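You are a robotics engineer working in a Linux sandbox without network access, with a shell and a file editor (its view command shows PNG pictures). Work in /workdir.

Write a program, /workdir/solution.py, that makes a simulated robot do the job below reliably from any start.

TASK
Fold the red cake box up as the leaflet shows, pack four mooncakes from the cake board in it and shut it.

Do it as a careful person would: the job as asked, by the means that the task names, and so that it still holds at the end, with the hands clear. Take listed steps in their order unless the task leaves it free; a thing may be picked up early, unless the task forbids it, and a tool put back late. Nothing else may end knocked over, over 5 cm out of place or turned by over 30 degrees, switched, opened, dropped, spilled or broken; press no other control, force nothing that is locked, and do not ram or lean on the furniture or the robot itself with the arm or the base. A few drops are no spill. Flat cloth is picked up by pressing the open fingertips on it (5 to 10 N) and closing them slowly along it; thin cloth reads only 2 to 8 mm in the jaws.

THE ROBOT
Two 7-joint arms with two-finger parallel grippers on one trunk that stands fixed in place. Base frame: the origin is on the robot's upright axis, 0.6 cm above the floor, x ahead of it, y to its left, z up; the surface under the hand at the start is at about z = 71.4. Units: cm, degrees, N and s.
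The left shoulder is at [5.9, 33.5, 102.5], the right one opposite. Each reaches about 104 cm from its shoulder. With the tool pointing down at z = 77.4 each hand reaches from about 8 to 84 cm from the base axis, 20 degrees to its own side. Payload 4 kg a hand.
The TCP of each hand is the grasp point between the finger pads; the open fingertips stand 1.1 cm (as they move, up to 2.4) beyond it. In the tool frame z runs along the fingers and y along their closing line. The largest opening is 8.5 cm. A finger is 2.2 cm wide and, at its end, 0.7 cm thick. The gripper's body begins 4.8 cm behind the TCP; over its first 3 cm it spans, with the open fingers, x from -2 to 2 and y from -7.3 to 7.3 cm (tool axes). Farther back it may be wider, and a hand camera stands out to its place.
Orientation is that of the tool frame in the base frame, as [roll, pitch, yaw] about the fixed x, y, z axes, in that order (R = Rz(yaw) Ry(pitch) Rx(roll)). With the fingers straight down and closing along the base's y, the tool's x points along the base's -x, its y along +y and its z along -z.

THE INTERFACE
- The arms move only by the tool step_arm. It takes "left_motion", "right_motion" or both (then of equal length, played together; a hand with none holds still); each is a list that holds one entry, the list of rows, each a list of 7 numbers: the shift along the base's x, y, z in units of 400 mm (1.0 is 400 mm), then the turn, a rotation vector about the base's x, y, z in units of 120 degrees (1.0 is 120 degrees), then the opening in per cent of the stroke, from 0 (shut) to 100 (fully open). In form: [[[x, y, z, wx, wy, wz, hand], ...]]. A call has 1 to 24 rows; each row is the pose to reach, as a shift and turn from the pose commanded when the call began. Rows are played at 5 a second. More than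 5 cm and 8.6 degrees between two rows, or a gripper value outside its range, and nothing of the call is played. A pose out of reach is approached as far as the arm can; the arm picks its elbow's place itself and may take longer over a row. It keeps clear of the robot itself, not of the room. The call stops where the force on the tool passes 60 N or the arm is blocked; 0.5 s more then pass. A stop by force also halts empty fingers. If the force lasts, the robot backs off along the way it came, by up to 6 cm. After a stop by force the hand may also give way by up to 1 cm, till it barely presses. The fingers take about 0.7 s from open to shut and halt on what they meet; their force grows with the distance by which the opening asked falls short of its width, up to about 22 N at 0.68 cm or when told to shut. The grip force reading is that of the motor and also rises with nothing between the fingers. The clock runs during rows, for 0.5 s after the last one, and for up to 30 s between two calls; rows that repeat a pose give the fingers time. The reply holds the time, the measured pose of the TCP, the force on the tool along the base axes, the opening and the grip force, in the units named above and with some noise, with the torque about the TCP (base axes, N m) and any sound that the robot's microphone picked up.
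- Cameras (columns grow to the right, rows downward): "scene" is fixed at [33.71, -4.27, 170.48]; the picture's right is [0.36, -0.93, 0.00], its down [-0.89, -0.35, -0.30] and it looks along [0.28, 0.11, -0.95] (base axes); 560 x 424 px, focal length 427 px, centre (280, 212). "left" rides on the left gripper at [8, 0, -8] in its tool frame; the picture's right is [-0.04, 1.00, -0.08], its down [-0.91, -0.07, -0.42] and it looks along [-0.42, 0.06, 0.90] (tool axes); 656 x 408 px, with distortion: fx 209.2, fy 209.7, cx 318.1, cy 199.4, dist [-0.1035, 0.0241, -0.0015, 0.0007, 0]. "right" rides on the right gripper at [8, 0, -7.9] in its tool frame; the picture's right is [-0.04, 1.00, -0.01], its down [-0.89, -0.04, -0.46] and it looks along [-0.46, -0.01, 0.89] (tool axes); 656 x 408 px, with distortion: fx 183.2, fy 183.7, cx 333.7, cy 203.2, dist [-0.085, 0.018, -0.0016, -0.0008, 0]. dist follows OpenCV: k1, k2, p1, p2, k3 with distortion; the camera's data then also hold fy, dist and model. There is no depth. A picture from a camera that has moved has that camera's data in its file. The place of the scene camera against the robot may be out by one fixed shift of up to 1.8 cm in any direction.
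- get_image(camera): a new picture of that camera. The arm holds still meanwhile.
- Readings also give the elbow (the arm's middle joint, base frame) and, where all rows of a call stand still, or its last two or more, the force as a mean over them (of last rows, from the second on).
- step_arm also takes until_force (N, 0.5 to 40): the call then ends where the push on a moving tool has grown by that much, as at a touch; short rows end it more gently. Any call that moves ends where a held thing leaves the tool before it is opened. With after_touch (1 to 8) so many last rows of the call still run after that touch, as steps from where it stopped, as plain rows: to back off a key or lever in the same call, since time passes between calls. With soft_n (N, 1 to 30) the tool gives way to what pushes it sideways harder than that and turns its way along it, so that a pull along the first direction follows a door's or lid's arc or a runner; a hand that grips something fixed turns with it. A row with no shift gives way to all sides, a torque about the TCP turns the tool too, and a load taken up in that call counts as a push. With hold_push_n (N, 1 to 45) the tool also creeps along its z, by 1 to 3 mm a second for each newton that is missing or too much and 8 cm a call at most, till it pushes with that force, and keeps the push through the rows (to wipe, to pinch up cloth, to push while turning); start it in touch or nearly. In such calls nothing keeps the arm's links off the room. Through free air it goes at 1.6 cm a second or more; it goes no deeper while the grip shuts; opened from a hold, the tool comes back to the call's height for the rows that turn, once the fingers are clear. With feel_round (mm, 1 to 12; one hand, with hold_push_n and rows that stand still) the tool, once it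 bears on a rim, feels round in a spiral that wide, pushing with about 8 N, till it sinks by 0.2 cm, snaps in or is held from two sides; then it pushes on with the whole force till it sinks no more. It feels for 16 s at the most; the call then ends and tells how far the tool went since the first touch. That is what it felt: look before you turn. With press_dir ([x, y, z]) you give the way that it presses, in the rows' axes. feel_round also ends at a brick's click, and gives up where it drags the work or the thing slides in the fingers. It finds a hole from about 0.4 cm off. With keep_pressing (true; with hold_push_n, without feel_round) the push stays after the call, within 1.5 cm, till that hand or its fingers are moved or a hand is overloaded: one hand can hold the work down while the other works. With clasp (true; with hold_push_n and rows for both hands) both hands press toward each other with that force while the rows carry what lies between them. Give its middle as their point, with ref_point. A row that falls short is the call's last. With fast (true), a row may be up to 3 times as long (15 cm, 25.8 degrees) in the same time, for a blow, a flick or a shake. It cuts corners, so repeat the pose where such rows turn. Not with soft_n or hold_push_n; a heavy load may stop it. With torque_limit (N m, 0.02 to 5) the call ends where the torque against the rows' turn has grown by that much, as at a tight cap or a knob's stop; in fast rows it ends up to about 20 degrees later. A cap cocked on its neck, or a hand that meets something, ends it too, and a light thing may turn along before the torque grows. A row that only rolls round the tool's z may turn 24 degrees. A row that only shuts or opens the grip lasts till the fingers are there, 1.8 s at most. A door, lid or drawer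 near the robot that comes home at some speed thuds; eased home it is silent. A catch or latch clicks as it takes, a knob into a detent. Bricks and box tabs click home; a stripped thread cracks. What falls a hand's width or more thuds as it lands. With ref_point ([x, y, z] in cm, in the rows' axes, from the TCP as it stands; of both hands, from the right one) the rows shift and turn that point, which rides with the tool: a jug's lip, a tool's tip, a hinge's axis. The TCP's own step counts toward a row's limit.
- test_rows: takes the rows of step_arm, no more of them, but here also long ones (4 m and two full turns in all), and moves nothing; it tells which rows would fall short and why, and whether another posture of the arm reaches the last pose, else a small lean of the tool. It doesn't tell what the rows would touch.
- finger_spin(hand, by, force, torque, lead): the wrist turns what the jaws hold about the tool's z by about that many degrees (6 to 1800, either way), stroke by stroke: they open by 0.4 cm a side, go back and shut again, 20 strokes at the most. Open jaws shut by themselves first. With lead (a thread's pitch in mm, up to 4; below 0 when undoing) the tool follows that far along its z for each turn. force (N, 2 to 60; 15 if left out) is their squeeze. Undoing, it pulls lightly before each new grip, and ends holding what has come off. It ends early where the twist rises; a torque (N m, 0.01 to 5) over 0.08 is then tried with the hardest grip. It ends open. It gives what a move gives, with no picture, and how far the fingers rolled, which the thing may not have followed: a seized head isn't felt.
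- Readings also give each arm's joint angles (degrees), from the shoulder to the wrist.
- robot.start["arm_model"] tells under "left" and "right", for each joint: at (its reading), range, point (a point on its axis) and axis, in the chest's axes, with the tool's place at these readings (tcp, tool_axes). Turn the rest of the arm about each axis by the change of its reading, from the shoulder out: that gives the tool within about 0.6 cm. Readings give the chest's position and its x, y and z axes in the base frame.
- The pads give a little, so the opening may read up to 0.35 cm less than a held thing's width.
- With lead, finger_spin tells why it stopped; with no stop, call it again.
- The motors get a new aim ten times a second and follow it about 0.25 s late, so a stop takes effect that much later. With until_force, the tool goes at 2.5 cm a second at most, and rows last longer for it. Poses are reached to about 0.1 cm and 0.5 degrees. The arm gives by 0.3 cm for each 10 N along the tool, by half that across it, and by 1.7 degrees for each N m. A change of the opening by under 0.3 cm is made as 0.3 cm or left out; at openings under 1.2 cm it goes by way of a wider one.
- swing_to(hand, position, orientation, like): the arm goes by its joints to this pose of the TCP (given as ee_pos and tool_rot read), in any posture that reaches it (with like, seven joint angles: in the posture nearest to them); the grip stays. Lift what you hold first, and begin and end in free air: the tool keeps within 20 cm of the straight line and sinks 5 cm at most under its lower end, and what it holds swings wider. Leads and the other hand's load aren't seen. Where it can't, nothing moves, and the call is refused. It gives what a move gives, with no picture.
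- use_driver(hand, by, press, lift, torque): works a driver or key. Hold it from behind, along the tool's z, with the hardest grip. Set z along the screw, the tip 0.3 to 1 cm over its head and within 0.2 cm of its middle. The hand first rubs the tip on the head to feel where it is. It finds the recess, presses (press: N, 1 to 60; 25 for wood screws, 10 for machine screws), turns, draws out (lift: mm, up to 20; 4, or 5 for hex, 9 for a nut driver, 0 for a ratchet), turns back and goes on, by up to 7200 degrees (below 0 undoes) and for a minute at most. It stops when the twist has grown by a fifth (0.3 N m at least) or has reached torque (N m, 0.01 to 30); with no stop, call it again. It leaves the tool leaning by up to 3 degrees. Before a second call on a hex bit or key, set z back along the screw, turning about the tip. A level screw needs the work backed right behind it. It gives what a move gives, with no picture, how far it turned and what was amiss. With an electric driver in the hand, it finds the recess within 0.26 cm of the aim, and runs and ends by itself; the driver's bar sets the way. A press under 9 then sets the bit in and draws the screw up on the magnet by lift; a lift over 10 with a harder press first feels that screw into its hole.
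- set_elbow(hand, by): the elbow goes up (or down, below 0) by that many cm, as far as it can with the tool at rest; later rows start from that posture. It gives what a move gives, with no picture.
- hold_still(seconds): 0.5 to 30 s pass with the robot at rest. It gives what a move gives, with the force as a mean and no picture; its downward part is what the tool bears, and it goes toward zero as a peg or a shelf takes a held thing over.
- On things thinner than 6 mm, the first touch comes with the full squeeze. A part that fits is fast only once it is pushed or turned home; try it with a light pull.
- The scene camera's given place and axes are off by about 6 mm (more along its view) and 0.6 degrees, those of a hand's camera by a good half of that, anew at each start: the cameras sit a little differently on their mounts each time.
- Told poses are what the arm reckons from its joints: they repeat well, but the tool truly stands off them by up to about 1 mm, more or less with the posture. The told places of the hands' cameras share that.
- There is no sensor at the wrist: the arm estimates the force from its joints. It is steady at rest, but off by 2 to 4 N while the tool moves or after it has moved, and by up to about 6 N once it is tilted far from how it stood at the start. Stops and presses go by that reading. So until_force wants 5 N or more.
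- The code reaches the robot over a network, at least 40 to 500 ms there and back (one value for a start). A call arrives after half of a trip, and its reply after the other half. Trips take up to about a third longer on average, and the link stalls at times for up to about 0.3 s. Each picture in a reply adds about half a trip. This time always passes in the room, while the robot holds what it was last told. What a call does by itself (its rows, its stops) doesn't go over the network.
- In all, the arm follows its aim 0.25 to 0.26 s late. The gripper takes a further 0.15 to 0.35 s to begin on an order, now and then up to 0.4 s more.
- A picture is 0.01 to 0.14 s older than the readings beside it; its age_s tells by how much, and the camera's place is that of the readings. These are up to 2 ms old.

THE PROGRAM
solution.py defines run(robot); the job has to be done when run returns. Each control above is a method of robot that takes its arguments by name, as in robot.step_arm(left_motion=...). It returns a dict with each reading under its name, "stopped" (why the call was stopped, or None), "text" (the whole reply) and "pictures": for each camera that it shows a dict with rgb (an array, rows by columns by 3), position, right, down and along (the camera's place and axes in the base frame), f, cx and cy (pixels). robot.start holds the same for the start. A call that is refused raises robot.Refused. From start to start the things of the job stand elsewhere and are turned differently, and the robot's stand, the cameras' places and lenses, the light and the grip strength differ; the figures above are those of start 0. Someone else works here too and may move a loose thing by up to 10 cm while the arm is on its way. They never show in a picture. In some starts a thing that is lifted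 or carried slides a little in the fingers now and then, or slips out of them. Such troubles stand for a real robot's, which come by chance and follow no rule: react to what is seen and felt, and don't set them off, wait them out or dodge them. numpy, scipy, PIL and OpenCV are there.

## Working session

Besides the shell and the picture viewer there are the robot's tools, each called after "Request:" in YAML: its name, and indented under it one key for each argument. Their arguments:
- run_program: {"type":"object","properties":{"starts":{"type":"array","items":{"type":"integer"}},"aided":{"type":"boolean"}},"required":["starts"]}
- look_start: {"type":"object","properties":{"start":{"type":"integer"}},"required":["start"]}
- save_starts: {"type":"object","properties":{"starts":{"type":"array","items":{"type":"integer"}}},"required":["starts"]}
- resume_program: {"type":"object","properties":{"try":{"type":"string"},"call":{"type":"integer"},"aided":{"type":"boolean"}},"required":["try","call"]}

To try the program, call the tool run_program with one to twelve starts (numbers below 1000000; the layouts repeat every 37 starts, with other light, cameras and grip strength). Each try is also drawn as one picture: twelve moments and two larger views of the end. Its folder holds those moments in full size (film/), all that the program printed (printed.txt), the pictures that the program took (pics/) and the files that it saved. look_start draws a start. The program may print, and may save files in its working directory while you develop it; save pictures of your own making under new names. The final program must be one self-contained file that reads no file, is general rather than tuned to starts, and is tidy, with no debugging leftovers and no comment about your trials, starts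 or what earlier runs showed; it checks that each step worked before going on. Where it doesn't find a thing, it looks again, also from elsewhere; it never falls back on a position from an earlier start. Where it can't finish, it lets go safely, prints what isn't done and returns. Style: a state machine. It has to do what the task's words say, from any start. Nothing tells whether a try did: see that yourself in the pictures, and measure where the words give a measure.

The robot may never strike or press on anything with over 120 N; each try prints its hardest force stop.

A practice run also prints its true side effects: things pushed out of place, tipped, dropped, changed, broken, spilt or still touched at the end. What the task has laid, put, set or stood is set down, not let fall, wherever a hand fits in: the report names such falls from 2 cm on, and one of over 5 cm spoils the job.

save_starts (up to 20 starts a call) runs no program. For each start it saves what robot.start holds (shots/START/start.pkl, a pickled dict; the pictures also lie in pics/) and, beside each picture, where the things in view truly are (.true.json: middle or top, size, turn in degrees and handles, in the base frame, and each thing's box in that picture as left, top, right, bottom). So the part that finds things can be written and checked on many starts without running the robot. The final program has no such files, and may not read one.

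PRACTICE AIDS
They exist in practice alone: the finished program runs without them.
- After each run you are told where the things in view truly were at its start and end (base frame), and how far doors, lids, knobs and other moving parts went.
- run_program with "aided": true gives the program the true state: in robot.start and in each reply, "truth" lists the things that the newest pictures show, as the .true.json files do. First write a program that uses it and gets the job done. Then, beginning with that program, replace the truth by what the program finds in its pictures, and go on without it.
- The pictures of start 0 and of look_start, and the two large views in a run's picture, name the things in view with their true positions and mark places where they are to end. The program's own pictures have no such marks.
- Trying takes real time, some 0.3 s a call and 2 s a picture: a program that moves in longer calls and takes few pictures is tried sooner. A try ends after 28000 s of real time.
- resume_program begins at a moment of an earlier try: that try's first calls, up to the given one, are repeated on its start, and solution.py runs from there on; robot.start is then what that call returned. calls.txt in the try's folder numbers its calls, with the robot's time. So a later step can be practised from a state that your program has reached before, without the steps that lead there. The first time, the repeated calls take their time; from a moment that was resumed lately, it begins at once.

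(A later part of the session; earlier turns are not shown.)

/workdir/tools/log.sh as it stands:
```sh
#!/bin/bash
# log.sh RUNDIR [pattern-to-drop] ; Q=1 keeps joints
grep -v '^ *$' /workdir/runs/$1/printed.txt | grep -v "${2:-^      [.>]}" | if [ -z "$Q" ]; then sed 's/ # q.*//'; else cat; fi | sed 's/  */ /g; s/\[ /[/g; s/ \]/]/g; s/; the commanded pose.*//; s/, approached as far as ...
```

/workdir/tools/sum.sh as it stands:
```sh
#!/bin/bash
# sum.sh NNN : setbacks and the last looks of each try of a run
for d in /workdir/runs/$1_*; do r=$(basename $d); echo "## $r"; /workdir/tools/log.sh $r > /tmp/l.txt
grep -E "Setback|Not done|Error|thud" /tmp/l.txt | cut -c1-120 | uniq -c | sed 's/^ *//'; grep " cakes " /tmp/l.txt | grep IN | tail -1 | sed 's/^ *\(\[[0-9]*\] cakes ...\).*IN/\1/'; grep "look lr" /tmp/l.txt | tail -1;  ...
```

Request:
run_program:
  starts: [97,98,100,101,104,107,108,82,85,86]
  aided: true

```text
start 97: the program ran to its end; ended at 1230 s after 587 calls; force stops 0; side effects: none; picture: runs/082_start97/film.png
truly, at the start (base frame, cm): red cake box middle [50.2, 20.2, 71.6], turned -25.0 degrees; mooncake middle [69.9, -19.9, 73.9], turned 136.0 degrees; red cake box inside top [50.3, 20.4, 71.8], turned -25.0 degrees; mooncake middle [64.5, -12.6, 73.9], turned 108.0 degrees; mooncake middle [63.0, -23.8, 73.9], turned 147.0 degrees; mooncake middle [58.6, -17.6, 73.9], turned -10.0 degrees; cake board middle [64.6, -16.7, 72.1], turned 35.0 degrees; red cake box right side middle [59.1, 16.0, 71.6], turned to 0.0 degrees (shut 90.0, open 0.0); red cake box front wall middle [45.8, 10.9, 71.6], turned to -0.0 degrees (shut 90.0, open 0.0); red cake box left side middle [41.3, 24.4, 71.6], turned to 0.0 degrees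 (shut 90.0, open 0.0); red cake box back wall middle [54.6, 29.5, 71.6], turned to -0.0 degrees (shut 90.0, open 0.0); red cake box wall top middle [44.7, 8.6, 71.6], turned to -0.0 degrees (shut 90.0, open 0.0); red cake box right front ear middle [54.5, 6.5, 71.6], turned to -0.0 degrees (shut 90.0, open 0.0); red cake box right back ear middle [63.4, 25.3, 71.6], turned to 0.0 degrees (shut 90.0, open 0.0); red cake box left front ear middle [36.8, 14.9, 71.6], turned to -0.0 degrees (shut 90.0, open 0.0); red cake box left back ear middle [45.7, 33.7, 71.6], turned to 0.0 degrees (shut 90.0, open 0.0)
truly, at the end (base frame, cm): red cake box middle [47.0, 8.0, 71.6], turned -87.0 degrees; red cake box inside top [47.2, 8.0, 71.8], turned -87.0 degrees; red cake box left lid wing middle [47.0, 15.2, 74.2], turned to 93.0 degrees (shut 90.0, open 0.0); red cake box left side middle [46.6, 15.7, 73.8], turned to 89.7 degrees (shut 90.0, open 0.0); red cake box right lid wing middle [47.9, 0.9, 74.2], turned to 90.8 degrees (shut 90.0, open 0.0); red cake box right side middle [47.5, 0.4, 73.8], turned to 89.8 degrees (shut 90.0, open 0.0); red cake box lid middle [47.7, 8.1, 75.9], turned to 93.2 degrees (shut 90.0, open 0.0); red cake box wall top middle [39.2, 7.6, 75.9], turned to 85.5 degrees (shut 90.0, open 0.0); red cake box lid flap middle [40.0, 7.6, 74.1], turned to 86.3 degrees (shut 90.0, open 0.0); red cake box inner wall middle [39.6, 7.6, 73.8], turned to 93.5 degrees (shut 90.0, open 0.0); cake board middle [64.6, -16.7, 72.1], turned 35.0 degrees; red cake box front wall middle [38.9, 7.5, 73.8], turned to 89.3 degrees (shut 90.0, open 0.0); red cake box back wall middle [55.3, 8.5, 73.8], turned to 87.1 degrees (shut 90.0, open 0.0)
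truly, parts that move: red cake box right side turns from 90 (shut) to 0 (open) degrees: 0 at the start, 0 to 151.8 on the way, 89.8 at the end; red cake box front wall turns from 90 (shut) to 0 (open) degrees: -0 at the start, -0.1 to 90.7 on the way, 89.3 at the end; red cake box left side turns from 90 (shut) to 0 (open) degrees: 0 at the start, 0 to 151.4 on the way, 89.7 at the end; red cake box back wall turns from 90 (shut) to 0 (open) degrees: -0 at the start, -0.1 to 90.6 on the way, 87.1 at the end; red cake box wall top turns from 90 (shut) to 0 (open) degrees: -0 at the start, -0 to 89.3 on the way, 85.5 at the end; red cake box right front ear turns from 90 (shut) to 0 (open) degrees: -0 at the start, -49 to 159.1 on the way, 89.5 at the end; red cake box right back ear turns from 90 (shut) to 0 (open) degrees: 0 at the start, -49 to 160.3 on the way, 89.4 at the end; red cake box left front ear turns from 90 (shut) to 0 (open) degrees: -0 at the start, -47.6 to 160.2 on the way, 89.5 at the end

start 98: the program ran to its end; ended at 1023 s after 576 calls; force stops 0; side effects: none; picture: runs/082_start98/film.png
truly, at the start (base frame, cm): red cake box middle [51.6, 24.7, 72.2], turned -45.0 degrees; mooncake middle [63.5, -8.0, 74.5], turned 3.0 degrees; red cake box inside top [51.7, 24.8, 72.3], turned -45.0 degrees; mooncake middle [62.7, -18.2, 74.5], turned -31.0 degrees; mooncake middle [54.4, -6.3, 74.5], turned 115.0 degrees; mooncake middle [53.5, -15.2, 74.5], turned 15.0 degrees; red cake box left side middle [44.7, 31.6, 72.2], turned to 0.0 degrees (shut 90.0, open 0.0); red cake box left back ear middle [52.0, 38.8, 72.2], turned to 0.0 degrees (shut 90.0, open 0.0); red cake box back wall middle [58.9, 31.9,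 72.2], turned to -0.0 degrees (shut 90.0, open 0.0); red cake box right side middle [58.5, 17.7, 72.2], turned to 0.0 degrees (shut 90.0, open 0.0); red cake box left lid wing middle [59.9, 45.3, 72.2], turned to 0.0 degrees (shut 90.0, open 0.0); red cake box right back ear middle [65.8, 24.9, 72.2], turned to 0.0 degrees (shut 90.0, open 0.0); red cake box left front ear middle [37.2, 24.2, 72.2], turned to -0.0 degrees (shut 90.0, open 0.0); red cake box front wall middle [44.3, 17.4, 72.2], turned to -0.0 degrees (shut 90.0, open 0.0); red cake box lid middle [65.9, 38.8, 72.2], turned to 0.0 degrees (shut 90.0, open 0.0); red cake box wall top middle [42.5, 15.6, 72.2], turned to -0.0 degrees (shut 90.0, open 0.0)
truly, at the end (base frame, cm): red cake box middle [46.4, 12.0, 72.2], turned -82.0 degrees; red cake box inside top [46.6, 12.0, 72.3], turned -82.0 degrees; red cake box right lid wing middle [47.8, 5.0, 74.9], turned to 90.3 degrees (shut 90.0, open 0.0); red cake box right side middle [47.5, 4.5, 74.4], turned to 91.7 degrees (shut 90.0, open 0.0); red cake box left lid wing middle [45.8, 19.1, 74.9], turned to 92.3 degrees (shut 90.0, open 0.0); red cake box left side middle [45.3, 19.6, 74.4], turned to 89.6 degrees (shut 90.0, open 0.0); cake board middle [57.8, -12.2, 72.6], turned -178.0 degrees; red cake box wall top middle [38.6, 10.9, 76.5], turned to 87.0 degrees (shut 90.0, open 0.0); red cake box lid middle [47.1, 12.1, 76.5], turned to 92.8 degrees (shut 90.0, open 0.0); red cake box lid flap middle [39.4, 11.0, 74.8], turned to 86.6 degrees (shut 90.0, open 0.0); red cake box inner wall middle [39.0, 11.0, 74.4], turned to 92.0 degrees (shut 90.0, open 0.0); red cake box front wall middle [38.3, 10.9, 74.4], turned to 89.3 degrees (shut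 90.0, open 0.0); red cake box back wall middle [54.6, 13.2, 74.4], turned to 87.0 degrees (shut 90.0, open 0.0)
truly, parts that move: red cake box left side turns from 90 (shut) to 0 (open) degrees: 0 at the start, 0 to 145.2 on the way, 89.6 at the end; red cake box left back ear turns from 90 (shut) to 0 (open) degrees: 0 at the start, -25.5 to 159.2 on the way, 89.3 at the end; red cake box back wall turns from 90 (shut) to 0 (open) degrees: -0 at the start, -0.9 to 90.6 on the way, 87 at the end; red cake box right side turns from 90 (shut) to 0 (open) degrees: 0 at the start, 0 to 152.2 on the way, 91.7 at the end; red cake box left lid wing turns from 90 (shut) to 0 (open) degrees: 0 at the start, 0 to 159.4 on the way, 92.3 at the end; red cake box right back ear turns from 90 (shut) to 0 (open) degrees: 0 at the start, -50.5 to 161.2 on the way, 89.5 at the end; red cake box left front ear turns from 90 (shut) to 0 (open) degrees: -0 at the start, -25.5 to 157.1 on the way, 89.5 at the end; red cake box front wall turns from 90 (shut) to 0 (open) degrees: -0 at the start, -0.1 to 90.7 on the way, 89.3 at the end

start 100: the program ran to its end; ended at 1065 s after 586 calls; force stops 0; side effects: none; picture: runs/082_start100/film.png
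truly, at the start (base frame, cm): red cake box middle [47.6, 15.5, 72.0], turned -32.0 degrees; mooncake middle [50.6, -15.5, 74.2], turned -136.0 degrees; red cake box inside top [47.7, 15.7, 72.1], turned -32.0 degrees; mooncake middle [62.2, -19.9, 74.2], turned -159.0 degrees; mooncake middle [57.2, -13.8, 74.2], turned 144.0 degrees; mooncake middle [54.3, -22.0, 74.2], turned -3.0 degrees; red cake box right side middle [55.9, 10.2, 72.0], turned to 0.0 degrees (shut 90.0, open 0.0); red cake box right back ear middle [61.4, 18.9, 72.0], turned to 0.0 degrees (shut 90.0, open 0.0); red cake box back wall middle [53.1, 24.2, 72.0], turned to -0.0 degrees (shut 90.0, open 0.0); cake board middle [56.0, -18.7, 72.4], turned 113.0 degrees; red cake box right front ear middle [50.2, 1.4, 72.0], turned to -0.0 degrees (shut 90.0, open 0.0); red cake box front wall middle [42.0, 6.8, 72.0], turned to -0.0 degrees (shut 90.0, open 0.0); red cake box wall top middle [40.7, 4.7, 72.0], turned to -0.0 degrees (shut 90.0, open 0.0); red cake box left side middle [39.3, 20.8, 72.0], turned to 0.0 degrees (shut 90.0, open 0.0); red cake box inner wall middle [39.4, 2.6, 72.0], turned to 0.0 degrees (shut 90.0, open 0.0); red cake box left back ear middle [44.8, 29.4, 72.0], turned to 0.0 degrees (shut 90.0, open 0.0)
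truly, at the end (base frame, cm): red cake box middle [45.2, 10.8, 72.0], turned -83.0 degrees; red cake box inside top [45.4, 10.8, 72.1], turned -83.0 degrees; red cake box left side middle [44.2, 18.4, 74.2], turned to 90.4 degrees (shut 90.0, open 0.0); red cake box left lid wing middle [44.7, 17.9, 74.5], turned to 92.8 degrees (shut 90.0, open 0.0); red cake box right side middle [46.2, 3.3, 74.2], turned to 91.0 degrees (shut 90.0, open 0.0); red cake box right lid wing middle [46.6, 3.8, 74.5], turned to 92.7 degrees (shut 90.0, open 0.0); cake board middle [56.0, -18.7, 72.4], turned 113.0 degrees; red cake box lid middle [45.9, 10.9, 76.1], turned to 94.1 degrees (shut 90.0, open 0.0); red cake box wall top middle [37.4, 9.8, 76.3], turned to 86.7 degrees (shut 90.0, open 0.0); red cake box lid flap middle [38.2, 9.9, 74.3], turned to 85.5 degrees (shut 90.0, open 0.0); red cake box inner wall middle [37.8, 9.8, 74.2], turned to 92.4 degrees (shut 90.0, open 0.0); red cake box front wall middle [37.1, 9.7, 74.2], turned to 89.3 degrees (shut 90.0, open 0.0); red cake box back wall middle [53.4, 11.9, 74.2], turned to 87.2 degrees (shut 90.0, open 0.0)
truly, parts that move: red cake box right side turns from 90 (shut) to 0 (open) degrees: 0 at the start, 0 to 155.8 on the way, 91 at the end; red cake box right back ear turns from 90 (shut) to 0 (open) degrees: 0 at the start, -62.8 to 160.6 on the way, 89.4 at the end; red cake box back wall turns from 90 (shut) to 0 (open) degrees: -0 at the start, -0.2 to 90.6 on the way, 87.2 at the end; red cake box right front ear turns from 90 (shut) to 0 (open) degrees: -0 at the start, -62.8 to 160.1 on the way, 89.6 at the end; red cake box front wall turns from 90 (shut) to 0 (open) degrees: -0 at the start, -0.1 to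 90.8 on the way, 89.3 at the end; red cake box wall top turns from 90 (shut) to 0 (open) degrees: -0 at the start, -0 to 90.2 on the way, 86.7 at the end; red cake box left side turns from 90 (shut) to 0 (open) degrees: 0 at the start, 0 to 155.6 on the way, 90.4 at the end; red cake box inner wall turns from 90 (shut) to 0 (open) degrees: 0 at the start, 0 to 139.5 on the way, 92.4 at the end

start 101: the program ran to its end; ended at 1122 s after 673 calls; force stops 0; side effects: none; picture: runs/082_start101/film.png
truly, at the start (base frame, cm): red cake box middle [45.2, 18.3, 72.3], turned -73.0 degrees; mooncake middle [59.8, -18.5, 74.7], turned -50.0 degrees; red cake box inside top [45.4, 18.3, 72.4], turned -73.0 degrees; mooncake middle [49.8, -12.7, 74.7], turned -84.0 degrees; mooncake middle [52.6, -26.6, 74.7], turned -153.0 degrees; mooncake middle [44.8, -20.3, 74.7], turned -101.0 degrees; red cake box back wall middle [55.1, 21.3, 72.3], turned to -0.0 degrees (shut 90.0, open 0.0); red cake box right back ear middle [57.9, 11.9, 72.3], turned to 0.0 degrees (shut 90.0, open 0.0); red cake box right side middle [48.1, 8.9, 72.3], turned to 0.0 degrees (shut 90.0, open 0.0); red cake box left back ear middle [52.2, 30.6, 72.3], turned to 0.0 degrees (shut 90.0, open 0.0); red cake box lid middle [64.5, 24.1, 72.3], turned to 0.0 degrees (shut 90.0, open 0.0); red cake box right lid wing middle [67.3, 15.7, 72.3], turned to 0.0 degrees (shut 90.0, open 0.0); red cake box left side middle [42.4, 27.7, 72.3], turned to 0.0 degrees (shut 90.0, open 0.0); red cake box front wall middle [35.3, 15.3, 72.3], turned to -0.0 degrees (shut 90.0, open 0.0); red cake box right front ear middle [38.0, 5.8, 72.3], turned to -0.0 degrees (shut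 90.0, open 0.0); cake board middle [52.3, -18.1, 72.8], turned -39.0 degrees
truly, at the end (base frame, cm): red cake box inside top [47.0, 11.5, 72.4], turned -83.0 degrees; red cake box left side middle [45.9, 19.1, 74.5], turned to 89.3 degrees (shut 90.0, open 0.0); red cake box right side middle [47.8, 4.0, 74.5], turned to 91.3 degrees (shut 90.0, open 0.0); red cake box left lid wing middle [46.4, 18.6, 74.8], turned to 92.9 degrees (shut 90.0, open 0.0); red cake box right lid wing middle [48.2, 4.5, 74.8], turned to 91.7 degrees (shut 90.0, open 0.0); cake board middle [52.3, -18.1, 72.8], turned -39.0 degrees; red cake box wall top middle [39.0, 10.5, 76.6], turned to 87.4 degrees (shut 90.0, open 0.0); red cake box lid middle [47.5, 11.6, 76.4], turned to 94.1 degrees (shut 90.0, open 0.0); red cake box lid flap middle [39.9, 10.6, 74.5], turned to 85.5 degrees (shut 90.0, open 0.0); red cake box inner wall middle [39.4, 10.6, 74.5], turned to 91.6 degrees (shut 90.0, open 0.0); red cake box front wall middle [38.7, 10.5, 74.5], turned to 89.3 degrees (shut 90.0, open 0.0); red cake box back wall middle [55.0, 12.5, 74.5], turned to 87.2 degrees (shut 90.0, open 0.0)
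truly, parts that move: red cake box back wall turns from 90 (shut) to 0 (open) degrees: -0 at the start, -0 to 90.6 on the way, 87.2 at the end; red cake box right back ear turns from 90 (shut) to 0 (open) degrees: 0 at the start, -60.1 to 159.7 on the way, 89.4 at the end; red cake box right side turns from 90 (shut) to 0 (open) degrees: 0 at the start, 0 to 155 on the way, 91.3 at the end; red cake box left back ear turns from 90 (shut) to 0 (open) degrees: 0 at the start, -33.3 to 158.4 on the way, 89.3 at the end; red cake box lid turns from 90 (shut) to 0 (open) degrees: 0 at the start, -0.8 to 94.1 on the way, 94.1 at the end; red cake box right lid wing turns from 90 (shut) to 0 (open) degrees: 0 at the start, 0 to 159.1 on the way, 91.7 at the end; red cake box left side turns from 90 (shut) to 0 (open) degrees: 0 at the start, 0 to 147.9 on the way, 89.3 at the end; red cake box front wall turns from 90 (shut) to 0 (open) degrees: -0 at the start, -0.1 to 90.7 on the way, 89.3 at the end

start 104: the program ran to its end; ended at 1376 s after 725 calls; force stops 0; side effects: none; picture: runs/082_start104/film.png
truly, at the start (base frame, cm): red cake box middle [48.4, 5.1, 71.5], turned -22.0 degrees; mooncake middle [45.7, -27.0, 73.8], turned -10.0 degrees; red cake box inside top [48.4, 5.2, 71.6], turned -22.0 degrees; mooncake middle [51.1, -20.8, 73.8], turned 149.0 degrees; mooncake middle [51.9, -32.4, 73.8], turned 1.0 degrees; mooncake middle [57.8, -21.7, 73.8], turned -73.0 degrees; cake board middle [51.8, -26.4, 72.0], turned -117.0 degrees; red cake box left front ear middle [35.3, -1.0, 71.5], turned to -0.0 degrees (shut 90.0, open 0.0); red cake box left side middle [39.3, 8.7, 71.5], turned to 0.0 degrees (shut 90.0,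 open 0.0); red cake box front wall middle [44.5, -4.5, 71.5], turned to -0.0 degrees (shut 90.0, open 0.0); red cake box wall top middle [43.6, -6.8, 71.5], turned to -0.0 degrees (shut 90.0, open 0.0); red cake box inner wall middle [42.6, -9.1, 71.5], turned to 0.0 degrees (shut 90.0, open 0.0); red cake box left back ear middle [43.2, 18.2, 71.5], turned to 0.0 degrees (shut 90.0, open 0.0); red cake box back wall middle [52.3, 14.6, 71.5], turned to -0.0 degrees (shut 90.0, open 0.0); red cake box right front ear middle [53.5, -8.4, 71.5], turned to -0.0 degrees (shut 90.0, open 0.0); red cake box right side middle [57.5, 1.4, 71.5], turned to 0.0 degrees (shut 90.0, open 0.0)
truly, at the end (base frame, cm): red cake box inside top [54.0, 2.5, 71.6], turned -88.0 degrees; cake board middle [51.8, -26.4, 72.0], turned -117.0 degrees; red cake box left side middle [53.6, 10.2, 73.7], turned to 89.3 degrees (shut 90.0, open 0.0); red cake box right side middle [54.1, -5.1, 73.7], turned to 89.3 degrees (shut 90.0, open 0.0); red cake box left lid wing middle [53.9, 9.7, 73.9], turned to 92.8 degrees (shut 90.0, open 0.0); red cake box right lid wing middle [54.3, -4.6, 73.9], turned to 93.1 degrees (shut 90.0, open 0.0); red cake box lid middle [54.4, 2.6, 75.5], turned to 92.4 degrees (shut 90.0, open 0.0); red cake box wall top middle [46.0, 2.3, 75.8], turned to 89.6 degrees (shut 90.0, open 0.0); red cake box lid flap middle [46.7, 2.3, 73.6], turned to 87.7 degrees (shut 90.0, open 0.0); red cake box inner wall middle [46.4, 2.3, 73.7], turned to 89.5 degrees (shut 90.0, open 0.0); red cake box front wall middle [45.6, 2.3, 73.7], turned to 89.3 degrees (shut 90.0, open 0.0); red cake box back wall middle [62.0, 2.8, 73.7], turned to 89.5 degrees (shut 90.0, open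 0.0); cake box leaflet middle [95.9, -8.4, 84.6], turned -108.0 degrees
truly, parts that move: red cake box left front ear turns from 90 (shut) to 0 (open) degrees: -0 at the start, -41.9 to 156.5 on the way, 89.5 at the end; red cake box left side turns from 90 (shut) to 0 (open) degrees: 0 at the start, 0 to 150 on the way, 89.3 at the end; red cake box front wall turns from 90 (shut) to 0 (open) degrees: -0 at the start, -0 to 90.7 on the way, 89.3 at the end; red cake box wall top turns from 90 (shut) to 0 (open) degrees: -0 at the start, -0 to 97.5 on the way, 89.6 at the end; red cake box inner wall turns from 90 (shut) to 0 (open) degrees: 0 at the start, 0 to 106.6 on the way, 89.5 at the end; red cake box left back ear turns from 90 (shut) to 0 (open) degrees: 0 at the start, -41.8 to 157.4 on the way, 89.5 at the end; red cake box back wall turns from 90 (shut) to 0 (open) degrees: -0 at the start, -0.2 to 90.6 on the way, 89.5 at the end; red cake box right front ear turns from 90 (shut) to 0 (open) degrees: -0 at the start, -55.5 to 158.9 on the way, 89.5 at the end

start 107: the program ran to its end; ended at 766 s after 364 calls; force stops 0; side effects: none; picture: runs/082_start107/film.png
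truly, at the start (base frame, cm): red cake box middle [48.4, 5.7, 71.7], turned -88.0 degrees; mooncake middle [49.7, -16.3, 74.1], turned 116.0 degrees; red cake box inside top [48.5, 5.7, 71.8], turned -88.0 degrees; mooncake middle [58.5, -15.6, 74.1], turned -158.0 degrees; mooncake middle [49.7, -29.2, 74.1], turned 38.0 degrees; mooncake middle [56.2, -25.2, 74.1], turned -35.0 degrees; red cake box left side middle [48.1, 15.5, 71.7], turned to 0.0 degrees (shut 90.0, open 0.0); red cake box left back ear middle [58.4, 15.7, 71.7], turned to 0.0 degrees (shut 90.0, open 0.0); red cake box back wall middle [58.7, 6.0, 71.7], turned to -0.0 degrees (shut 90.0, open 0.0); red cake box left lid wing middle [68.5, 15.1, 71.7], turned to 0.0 degrees (shut 90.0, open 0.0); red cake box right side middle [48.6, -4.1, 71.7], turned to 0.0 degrees (shut 90.0, open 0.0); red cake box right back ear middle [58.9, -3.8, 71.7], turned to 0.0 degrees (shut 90.0, open 0.0); red cake box lid middle [68.5, 6.2, 71.7], turned to 0.0 degrees (shut 90.0, open 0.0); red cake box left front ear middle [37.6, 15.2, 71.7], turned to -0.0 degrees (shut 90.0, open 0.0); red cake box front wall middle [38.0, 5.4, 71.7], turned to -0.0 degrees (shut 90.0, open 0.0); red cake box wall top middle [35.6, 5.3, 71.7], turned to -0.0 degrees (shut 90.0, open 0.0)
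truly, at the end (base frame, cm): red cake box middle [50.1, 7.8, 71.7], turned -88.0 degrees; mooncake middle [49.7, -16.3, 74.1], turned 116.0 degrees; red cake box inside top [50.2, 7.8, 71.8], turned -88.0 degrees; mooncake middle [58.5, -15.6, 74.1], turned -158.0 degrees; mooncake middle [49.7, -29.2, 74.1], turned 38.0 degrees; mooncake middle [56.2, -25.2, 74.1], turned -35.0 degrees; red cake box right side middle [50.3, 0.2, 73.8], turned to 91.8 degrees (shut 90.0, open 0.0); red cake box wall top middle [42.2, 7.6, 76.0], turned to 89.9 degrees (shut 90.0, open 0.0); red cake box right back ear middle [58.0, 2.9, 73.7], turned to 91.8 degrees (shut 90.0, open 0.0); red cake box inner wall middle [42.6, 7.6, 73.8], turned to 89.1 degrees (shut 90.0, open 0.0); red cake box front wall middle [41.9, 7.5, 73.8], turned to 89.3 degrees (shut 90.0, open 0.0); red cake box left side middle [49.8, 15.4, 73.8], turned to 90.0 degrees (shut 90.0, open 0.0); red cake box left back ear middle [58.2, 13.3, 73.8], turned to 78.7 degrees (shut 90.0, open 0.0); red cake box back wall middle [60.4, 8.1, 71.7], turned to -0.0 degrees (shut 90.0, open 0.0); red cake box right lid wing middle [68.3, 1.3, 77.6], turned to 94.6 degrees (shut 90.0, open 0.0); red cake box lid middle [68.8, 8.4, 76.1], turned to 35.6 degrees (shut 90.0, open 0.0)
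truly, parts that move: red cake box left side turns from 90 (shut) to 0 (open) degrees: 0 at the start, 0 to 155.6 on the way, 90 at the end; red cake box left back ear turns from 90 (shut) to 0 (open) degrees: 0 at the start, -62 to 158.5 on the way, 78.7 at the end; red cake box back wall turns from 90 (shut) to 0 (open) degrees: -0 at the start, -1.9 to 0.1 on the way, -0 at the end; red cake box left lid wing turns from 90 (shut) to 0 (open) degrees: 0 at the start, 0 to 160 on the way, 93 at the end; red cake box right side turns from 90 (shut) to 0 (open) degrees: 0 at the start, 0 to 158.5 on the way, 91.8 at the end; red cake box right back ear turns from 90 (shut) to 0 (open) degrees: 0 at the start, -71.5 to 159.7 on the way, 91.8 at the end; red cake box lid turns from 90 (shut) to 0 (open) degrees: 0 at the start, -0.6 to 95 on the way, 35.6 at the end; red cake box left front ear turns from 90 (shut) to 0 (open) degrees: -0 at the start, -62 to 160 on the way, 89.5 at the end

start 108: the program ran to its end; ended at 1219 s after 737 calls; force stops 0; side effects: none; picture: runs/082_start108/film.png
truly, at the start (base frame, cm): red cake box middle [54.5, 17.8, 72.5], turned -83.0 degrees; mooncake middle [73.0, -10.1, 75.0], turned 66.0 degrees; red cake box inside top [54.7, 17.9, 72.7], turned -83.0 degrees; mooncake middle [63.3, -17.0, 75.0], turned 175.0 degrees; mooncake middle [65.2, -5.2, 75.0], turned 88.0 degrees; mooncake middle [57.8, -8.7, 75.0], turned -15.0 degrees; red cake box left side middle [53.4, 27.6, 72.5], turned to 0.0 degrees (shut 90.0, open 0.0); red cake box left back ear middle [63.5, 28.8, 72.5], turned to 0.0 degrees (shut 90.0, open 0.0); red cake box left front ear middle [42.9, 26.3, 72.5], turned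 to -0.0 degrees (shut 90.0, open 0.0); red cake box back wall middle [64.8, 19.1, 72.5], turned to -0.0 degrees (shut 90.0, open 0.0); red cake box front wall middle [44.3, 16.6, 72.5], turned to -0.0 degrees (shut 90.0, open 0.0); red cake box wall top middle [41.8, 16.3, 72.5], turned to -0.0 degrees (shut 90.0, open 0.0); red cake box left lid wing middle [73.7, 29.1, 72.5], turned to 0.0 degrees (shut 90.0, open 0.0); red cake box inner wall middle [39.4, 16.0, 72.5], turned to 0.0 degrees (shut 90.0, open 0.0); red cake box lid middle [74.5, 20.3, 72.5], turned to 0.0 degrees (shut 90.0, open 0.0); red cake box right side middle [55.7, 8.1, 72.5], turned to 0.0 degrees (shut 90.0, open 0.0)
truly, at the end (base frame, cm): red cake box middle [45.8, 11.0, 72.5], turned -80.0 degrees; red cake box inside top [46.0, 11.0, 72.7], turned -80.0 degrees; red cake box left lid wing middle [44.8, 18.0, 75.1], turned to 92.4 degrees (shut 90.0, open 0.0); red cake box left side middle [44.5, 18.5, 74.7], turned to 90.0 degrees (shut 90.0, open 0.0); red cake box right lid wing middle [47.3, 3.9, 75.1], turned to 89.7 degrees (shut 90.0, open 0.0); red cake box right side middle [47.1, 3.4, 74.7], turned to 89.0 degrees (shut 90.0, open 0.0); red cake box lid middle [46.3, 11.1, 76.8], turned to 90.8 degrees (shut 90.0, open 0.0); red cake box wall top middle [38.1, 9.6, 76.9], turned to 85.6 degrees (shut 90.0, open 0.0); red cake box lid flap middle [38.8, 9.7, 75.0], turned to 89.2 degrees (shut 90.0, open 0.0); red cake box inner wall middle [38.5, 9.7, 74.8], turned to 93.4 degrees (shut 90.0, open 0.0); red cake box front wall middle [37.8, 9.6, 74.7], turned to 89.3 degrees (shut 90.0, open 0.0); red cake box back wall middle [53.9, 12.4, 74.7], turned to 89.4 degrees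 (shut 90.0, open 0.0); cake board middle [66.0, -10.4, 73.0], turned -141.0 degrees
truly, parts that move: red cake box left side turns from 90 (shut) to 0 (open) degrees: 0 at the start, 0 to 154 on the way, 90 at the end; red cake box left back ear turns from 90 (shut) to 0 (open) degrees: 0 at the start, -56.6 to 160.8 on the way, 89.5 at the end; red cake box left front ear turns from 90 (shut) to 0 (open) degrees: -0 at the start, -56.6 to 158.9 on the way, 89.5 at the end; red cake box back wall turns from 90 (shut) to 0 (open) degrees: -0 at the start, -1 to 90.6 on the way, 89.4 at the end; red cake box front wall turns from 90 (shut) to 0 (open) degrees: -0 at the start, -0.1 to 90.8 on the way, 89.3 at the end; red cake box wall top turns from 90 (shut) to 0 (open) degrees: -0 at the start, -0 to 89.4 on the way, 85.6 at the end; red cake box left lid wing turns from 90 (shut) to 0 (open) degrees: 0 at the start, 0 to 159.9 on the way, 92.4 at the end; red cake box inner wall turns from 90 (shut) to 0 (open) degrees: 0 at the start, 0 to 136.1 on the way, 93.4 at the end

start 82: the program ran to its end; ended at 1030 s after 609 calls; force stops 0; side effects: none; picture: runs/082_start82/film.png
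truly, at the start (base frame, cm): red cake box middle [60.1, 16.4, 71.2], turned 52.0 degrees; mooncake middle [57.5, -14.3, 73.4], turned -166.0 degrees; red cake box inside top [60.0, 16.5, 71.3], turned 52.0 degrees; mooncake middle [65.0, -9.2, 73.4], turned -103.0 degrees; mooncake middle [62.5, -22.0, 73.4], turned -177.0 degrees; mooncake middle [70.4, -16.8, 73.4], turned -155.0 degrees; red cake box left back ear middle [46.0, 15.0, 71.2], turned to 0.0 degrees (shut 90.0, open 0.0); red cake box left side middle [54.1, 8.7, 71.2], turned to 0.0 degrees (shut 90.0, open 0.0); red cake box left lid wing middle [38.6, 22.0, 71.2], turned to 0.0 degrees (shut 90.0, open 0.0); red cake box back wall middle [52.0, 22.8, 71.2], turned to -0.0 degrees (shut 90.0, open 0.0); cake board middle [63.9, -16.0, 71.6], turned 18.0 degrees; red cake box lid middle [44.2, 28.8, 71.2], turned to 0.0 degrees (shut 90.0, open 0.0); red cake box left front ear middle [62.4, 2.2, 71.2], turned to -0.0 degrees (shut 90.0, open 0.0); red cake box right back ear middle [58.1, 30.4, 71.2], turned to 0.0 degrees (shut 90.0, open 0.0); red cake box lid flap middle [36.9, 34.5, 71.2], turned to 0.0 degrees (shut 90.0, open 0.0); red cake box right lid wing middle [49.5, 35.9, 71.2], turned to 0.0 degrees (shut 90.0, open 0.0)
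truly, at the end (base frame, cm): red cake box middle [50.1, 6.8, 71.2], turned -84.0 degrees; red cake box inside top [50.3, 6.8, 71.3], turned -84.0 degrees; red cake box right lid wing middle [51.3, -0.3, 73.9], turned to 90.8 degrees (shut 90.0, open 0.0); red cake box left lid wing middle [49.8, 13.9, 73.9], turned to 92.5 degrees (shut 90.0, open 0.0); red cake box right side middle [50.9, -0.9, 73.3], turned to 89.0 degrees (shut 90.0, open 0.0); red cake box left side middle [49.3, 14.4, 73.3], turned to 89.8 degrees (shut 90.0, open 0.0); cake board middle [63.9, -16.0, 71.6], turned 18.0 degrees; red cake box lid middle [50.8, 6.8, 75.5], turned to 92.4 degrees (shut 90.0, open 0.0); red cake box wall top middle [42.3, 6.0, 75.5], turned to 85.4 degrees (shut 90.0, open 0.0); red cake box lid flap middle [43.1, 6.0, 73.9], turned to 86.9 degrees (shut 90.0, open 0.0); red cake box inner wall middle [42.7, 6.0, 73.4], turned to 93.6 degrees (shut 90.0, open 0.0); red cake box front wall middle [42.0, 5.9, 73.3], turned to 89.3 degrees (shut 90.0, open 0.0); red cake box back wall middle [58.4, 7.6, 73.3], turned to 87.0 degrees (shut 90.0, open 0.0)
truly, parts that move: red cake box left back ear turns from 90 (shut) to 0 (open) degrees: 0 at the start, -55.1 to 161.2 on the way, 89.3 at the end; red cake box left side turns from 90 (shut) to 0 (open) degrees: 0 at the start, 0 to 153.5 on the way, 89.8 at the end; red cake box left lid wing turns from 90 (shut) to 0 (open) degrees: 0 at the start, 0 to 159.9 on the way, 92.5 at the end; red cake box back wall turns from 90 (shut) to 0 (open) degrees: -0 at the start, -0.9 to 90.6 on the way, 87 at the end; red cake box lid turns from 90 (shut) to 0 (open) degrees: 0 at the start, -0.9 to 92.4 on the way, 92.4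 at the end; red cake box left front ear turns from 90 (shut) to 0 (open) degrees: -0 at the start, -55.2 to 160.7 on the way, 89.5 at the end; red cake box right back ear turns from 90 (shut) to 0 (open) degrees: 0 at the start, -31.9 to 157.9 on the way, 89.3 at the end; red cake box lid flap turns from 90 (shut) to 0 (open) degrees: 0 at the start, 0 to 110.1 on the way, 86.9 at the end

start 85: the program ran to its end; ended at 1189 s after 657 calls; force stops 0; side effects: none; picture: runs/082_start85/film.png
truly, at the start (base frame, cm): red cake box middle [53.3, 16.3, 72.3], turned -91.0 degrees; mooncake middle [64.0, -17.1, 74.5], turned -116.0 degrees; red cake box inside top [53.5, 16.3, 72.5], turned -91.0 degrees; mooncake middle [65.9, -2.5, 74.5], turned 49.0 degrees; mooncake middle [58.3, -6.7, 74.5], turned 165.0 degrees; mooncake middle [70.2, -9.5, 74.5], turned 50.0 degrees; red cake box left side middle [53.5, 26.2, 72.3], turned to 0.0 degrees (shut 90.0, open 0.0); red cake box left front ear middle [43.0, 26.3, 72.3], turned to -0.0 degrees (shut 90.0, open 0.0); red cake box front wall middle [43.0, 16.5, 72.3], turned to -0.0 degrees (shut 90.0, open 0.0); red cake box wall top middle [40.5, 16.5, 72.3], turned to -0.0 degrees (shut 90.0, open 0.0); red cake box inner wall middle [38.1, 16.6, 72.3], turned to 0.0 degrees (shut 90.0, open 0.0); red cake box left back ear middle [63.7, 26.0, 72.3], turned to 0.0 degrees (shut 90.0, open 0.0); red cake box back wall middle [63.7, 16.2, 72.3], turned to -0.0 degrees (shut 90.0, open 0.0); cake board middle [64.3, -9.6, 72.7], turned 121.0 degrees; red cake box right side middle [53.2, 6.5, 72.3], turned to 0.0 degrees (shut 90.0, open 0.0); red cake box right front ear middle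 [42.7, 6.7, 72.3], turned to -0.0 degrees (shut 90.0, open 0.0)
truly, at the end (base frame, cm): red cake box inside top [46.3, 12.1, 72.5], turned -80.0 degrees; red cake box left lid wing middle [45.3, 19.1, 74.9], turned to 92.8 degrees (shut 90.0, open 0.0); red cake box left side middle [44.8, 19.5, 74.5], turned to 90.7 degrees (shut 90.0, open 0.0); red cake box right side middle [47.4, 4.5, 74.5], turned to 91.1 degrees (shut 90.0, open 0.0); red cake box right lid wing middle [47.8, 5.1, 74.9], turned to 92.6 degrees (shut 90.0, open 0.0); red cake box lid middle [46.8, 12.2, 76.5], turned to 93.6 degrees (shut 90.0, open 0.0); red cake box wall top middle [38.4, 10.7, 76.6], turned to 85.6 degrees (shut 90.0, open 0.0); red cake box lid flap middle [39.2, 10.8, 74.7], turned to 85.9 degrees (shut 90.0, open 0.0); red cake box inner wall middle [38.7, 10.7, 74.5], turned to 93.4 degrees (shut 90.0, open 0.0); red cake box front wall middle [38.0, 10.6, 74.5], turned to 89.3 degrees (shut 90.0, open 0.0); red cake box back wall middle [54.2, 13.5, 74.5], turned to 87.1 degrees (shut 90.0, open 0.0); cake board middle [64.3, -9.6, 72.7], turned 121.0 degrees
truly, parts that move: red cake box left side turns from 90 (shut) to 0 (open) degrees: 0 at the start, 0 to 154.4 on the way, 90.7 at the end; red cake box left front ear turns from 90 (shut) to 0 (open) degrees: -0 at the start, -58 to 158.9 on the way, 89.6 at the end; red cake box front wall turns from 90 (shut) to 0 (open) degrees: -0 at the start, -0 to 90.8 on the way, 89.3 at the end; red cake box wall top turns from 90 (shut) to 0 (open) degrees: -0 at the start, -0 to 89.4 on the way, 85.6 at the end; red cake box inner wall turns from 90 (shut) to 0 (open) degrees: 0 at the start, 0 to 139.9 on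 the way, 93.4 at the end; red cake box left back ear turns from 90 (shut) to 0 (open) degrees: 0 at the start, -58 to 160 on the way, 89.4 at the end; red cake box back wall turns from 90 (shut) to 0 (open) degrees: -0 at the start, -0.7 to 90.6 on the way, 87.1 at the end; red cake box right side turns from 90 (shut) to 0 (open) degrees: 0 at the start, 0 to 156.4 on the way, 91.1 at the end

start 86: the program ran to its end; ended at 1146 s after 662 calls; force stops 0; side effects: none; picture: runs/082_start86/film.png
truly, at the start (base frame, cm): red cake box middle [57.6, 6.1, 72.7], turned -15.0 degrees; mooncake middle [47.4, -28.0, 75.0], turned -114.0 degrees; red cake box inside top [57.7, 6.3, 72.8], turned -15.0 degrees; mooncake middle [47.7, -18.0, 75.0], turned -52.0 degrees; mooncake middle [56.9, -23.0, 75.0], turned 100.0 degrees; mooncake middle [55.1, -30.4, 75.0], turned -92.0 degrees; cake board middle [52.7, -25.0, 73.1], turned -93.0 degrees; red cake box left side middle [48.1, 8.6, 72.7], turned to 0.0 degrees (shut 90.0, open 0.0); red cake box left back ear middle [50.8, 18.5, 72.7], turned to 0.0 degrees (shut 90.0, open 0.0); red cake box back wall middle [60.2, 16.1, 72.7], turned to -0.0 degrees (shut 90.0, open 0.0); red cake box left front ear middle [45.5, -1.6, 72.7], turned to -0.0 degrees (shut 90.0, open 0.0); red cake box front wall middle [55.0, -3.9, 72.7], turned to -0.0 degrees (shut 90.0, open 0.0); red cake box left lid wing middle [54.2, 28.1, 72.7], turned to 0.0 degrees (shut 90.0, open 0.0); red cake box right side middle [67.1, 3.6, 72.7], turned to 0.0 degrees (shut 90.0, open 0.0); red cake box lid middle [62.7, 25.6, 72.7], turned to 0.0 degrees (shut 90.0, open 0.0); red cake box right back ear middle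 [69.7, 13.6, 72.7], turned to 0.0 degrees (shut 90.0, open 0.0)
truly, at the end (base frame, cm): red cake box middle [46.1, 8.6, 72.7], turned -87.0 degrees; red cake box inside top [46.2, 8.6, 72.8], turned -87.0 degrees; red cake box left lid wing middle [46.1, 15.7, 75.4], turned to 92.8 degrees (shut 90.0, open 0.0); red cake box right lid wing middle [46.8, 1.5, 75.4], turned to 92.7 degrees (shut 90.0, open 0.0); red cake box right side middle [46.4, 0.9, 74.9], turned to 89.0 degrees (shut 90.0, open 0.0); red cake box left side middle [45.7, 16.2, 74.9], turned to 89.6 degrees (shut 90.0, open 0.0); red cake box right front ear middle [38.5, 3.2, 74.9], turned to 89.5 degrees (shut 90.0, open 0.0); cake board middle [52.7, -25.0, 73.1], turned -93.0 degrees; red cake box lid middle [46.8, 8.6, 77.0], turned to 92.8 degrees (shut 90.0, open 0.0); red cake box wall top middle [38.2, 8.2, 77.0], turned to 85.4 degrees (shut 90.0, open 0.0); red cake box lid flap middle [39.0, 8.2, 75.3], turned to 86.6 degrees (shut 90.0, open 0.0); red cake box inner wall middle [38.6, 8.2, 74.9], turned to 93.7 degrees (shut 90.0, open 0.0); red cake box front wall middle [37.9, 8.1, 74.9], turned to 89.3 degrees (shut 90.0, open 0.0); red cake box back wall middle [54.3, 9.0, 74.9], turned to 87.2 degrees (shut 90.0, open 0.0)
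truly, parts that move: red cake box left side turns from 90 (shut) to 0 (open) degrees: 0 at the start, 0 to 146.5 on the way, 89.6 at the end; red cake box left back ear turns from 90 (shut) to 0 (open) degrees: 0 at the start, -27.9 to 159.4 on the way, 90.3 at the end; red cake box back wall turns from 90 (shut) to 0 (open) degrees: -0 at the start, -0.5 to 90.6 on the way, 87.2 at the end; red cake box left front ear turns from 90 (shut) to 0 (open) degrees: -0 at the start, -27.9 to 156.5 on the way, 89.5 at the end; red cake box front wall turns from 90 (shut) to 0 (open) degrees: -0 at the start, -0.1 to 90.7 on the way, 89.3 at the end; red cake box left lid wing turns from 90 (shut) to 0 (open) degrees: 0 at the start, 0 to 160 on the way, 92.8 at the end; red cake box right side turns from 90 (shut) to 0 (open) degrees: 0 at the start, 0 to 154.9 on the way, 89 at the end; red cake box lid turns from 90 (shut) to 0 (open) degrees: 0 at the start, -0.9 to 92.8 on the way, 92.8 at the end
```

```bash
cd /workdir; W=300 tools/sum.sh 082 | head -70
```

```text
## 082_start100
1 Setback at "fold one side up": the left side is not up
[559] cakes 4/4 [-3.1 3.4 1.6] [3.4 3.3 1.6] [-3. -3.1 1.6] [3.4 -3.1 1.6]
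 [586] look lr [45.1 10.8 -82.] err [0. -0.14] 0.5 ag [0.92 0.95] ba=85/nan li=95/94 fl=90/nan 
## 082_start101
1 Setback at "pack the cakes": the cake has gone
[646] cakes 4/4 [-3.3 3.6 1.7] [3. 3.6 1.7] [-3.4 -2.8 1.7] [3. -2.8 1.7]
 [673] look lr [46.8 11.5 -83.1] err [-0.05 -0.03] -0.2 ag [0.94 0.97] ba=84/nan li=95/94 fl=90/86 
## 082_start104
2 Setback at "fold one side up": the left side is not up
[696] cakes 4/4 [-3. 3.5 1.6] [3.4 3.4 1.6] [-3.1 -3. 1.6] [2.8 -2.5 1.6]
 [725] look lr [53.6 2.5 -88.1] err [-0.01 -0.24] 0.1 ag [0.95 0.93] ba=85/nan li=94/92 fl=90/nan 
## 082_start107
1 Setback at "fold one side up": the left side is not up
5 Setback at "fold the flap": something is in the way of the right hand
1 Not done: fold the flap; bring the box to the cakes; pack the cakes; shut the lid
 [357] look lr [50.3 8.1 -89.] err [-0.13 0.14] -0.5 ag [0.61 0.82 0.61 0.82] ba=27/nan fl=60/nan LBE=91/79 
## 082_start108
1 Setback at "fold the flap": the flap is not folded
[710] cakes 4/4 [-3.4 4. 1.7] [3.1 3.8 1.7] [-3.3 -2.6 1.7] [3.1 -2.7 1.7]
 [737] look lr [45.8 11. -79.8] err [-0.02 0.03] 0.5 ag [0.93 0.96] ba=86/nan li=94/91 fl=90/nan 
## 082_start82
[582] cakes 4/4 [-3. 3.4 1.6] [3.3 3.4 1.6] [-3.1 -3. 1.6] [3.3 -3. 1.6]
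 [609] look lr [49.9 6.9 -84.5] err [-0.11 -0.18] -0.1 ag [0.99 0.93] ba=83/nan li=96/92 fl=90/nan 
## 082_start85
1 Setback at "pack the cakes": the cake is not between the fingers
[630] cakes 4/4 [-2.9 3.4 1.6] [3.4 3.3 1.6] [-3. -3. 1.6] [3.4 -3.1 1.6]
 [657] look lr [46. 12.1 -79.9] err [-0.12 -0.11] 0.3 ag [1. 0.97] ba=85/nan li=95/94 fl=90/nan 
## 082_start86
[635] cakes 4/4 [-3.2 3.3 1.6] [3.2 3.4 1.6] [-3.3 -3. 1.6] [3.2 -3. 1.6]
 [662] look lr [45.9 8.6 -87.4] err [-0.04 -0.18] 0.0 ag [0.93 0.97] ba=84/nan li=95/93 fl=90/nan 
## 082_start97
[560] cakes 4/4 [-3. 3.4 1.6] [3.4 3.5 1.6] [-3.1 -2.9 1.6] [3.4 -3. 1.6]
 [587] look lr [47. 8. -86.3] err [0.01 -0.05] 0.4 ag [0.99 0.94] ba=84/nan li=95/93 fl=90/nan 
## 082_start98
[549] cakes 4/4 [-3. 3.4 1.6] [3.2 3.4 1.6] [-3.1 -3.1 1.6] [3.1 -3.1 1.6]
 [576] look lr [46.2 12. -81.7] err [0.01 -0.18] -0.0 ag [0.98 0.96] ba=84/nan li=95/93 fl=90/nan 
```

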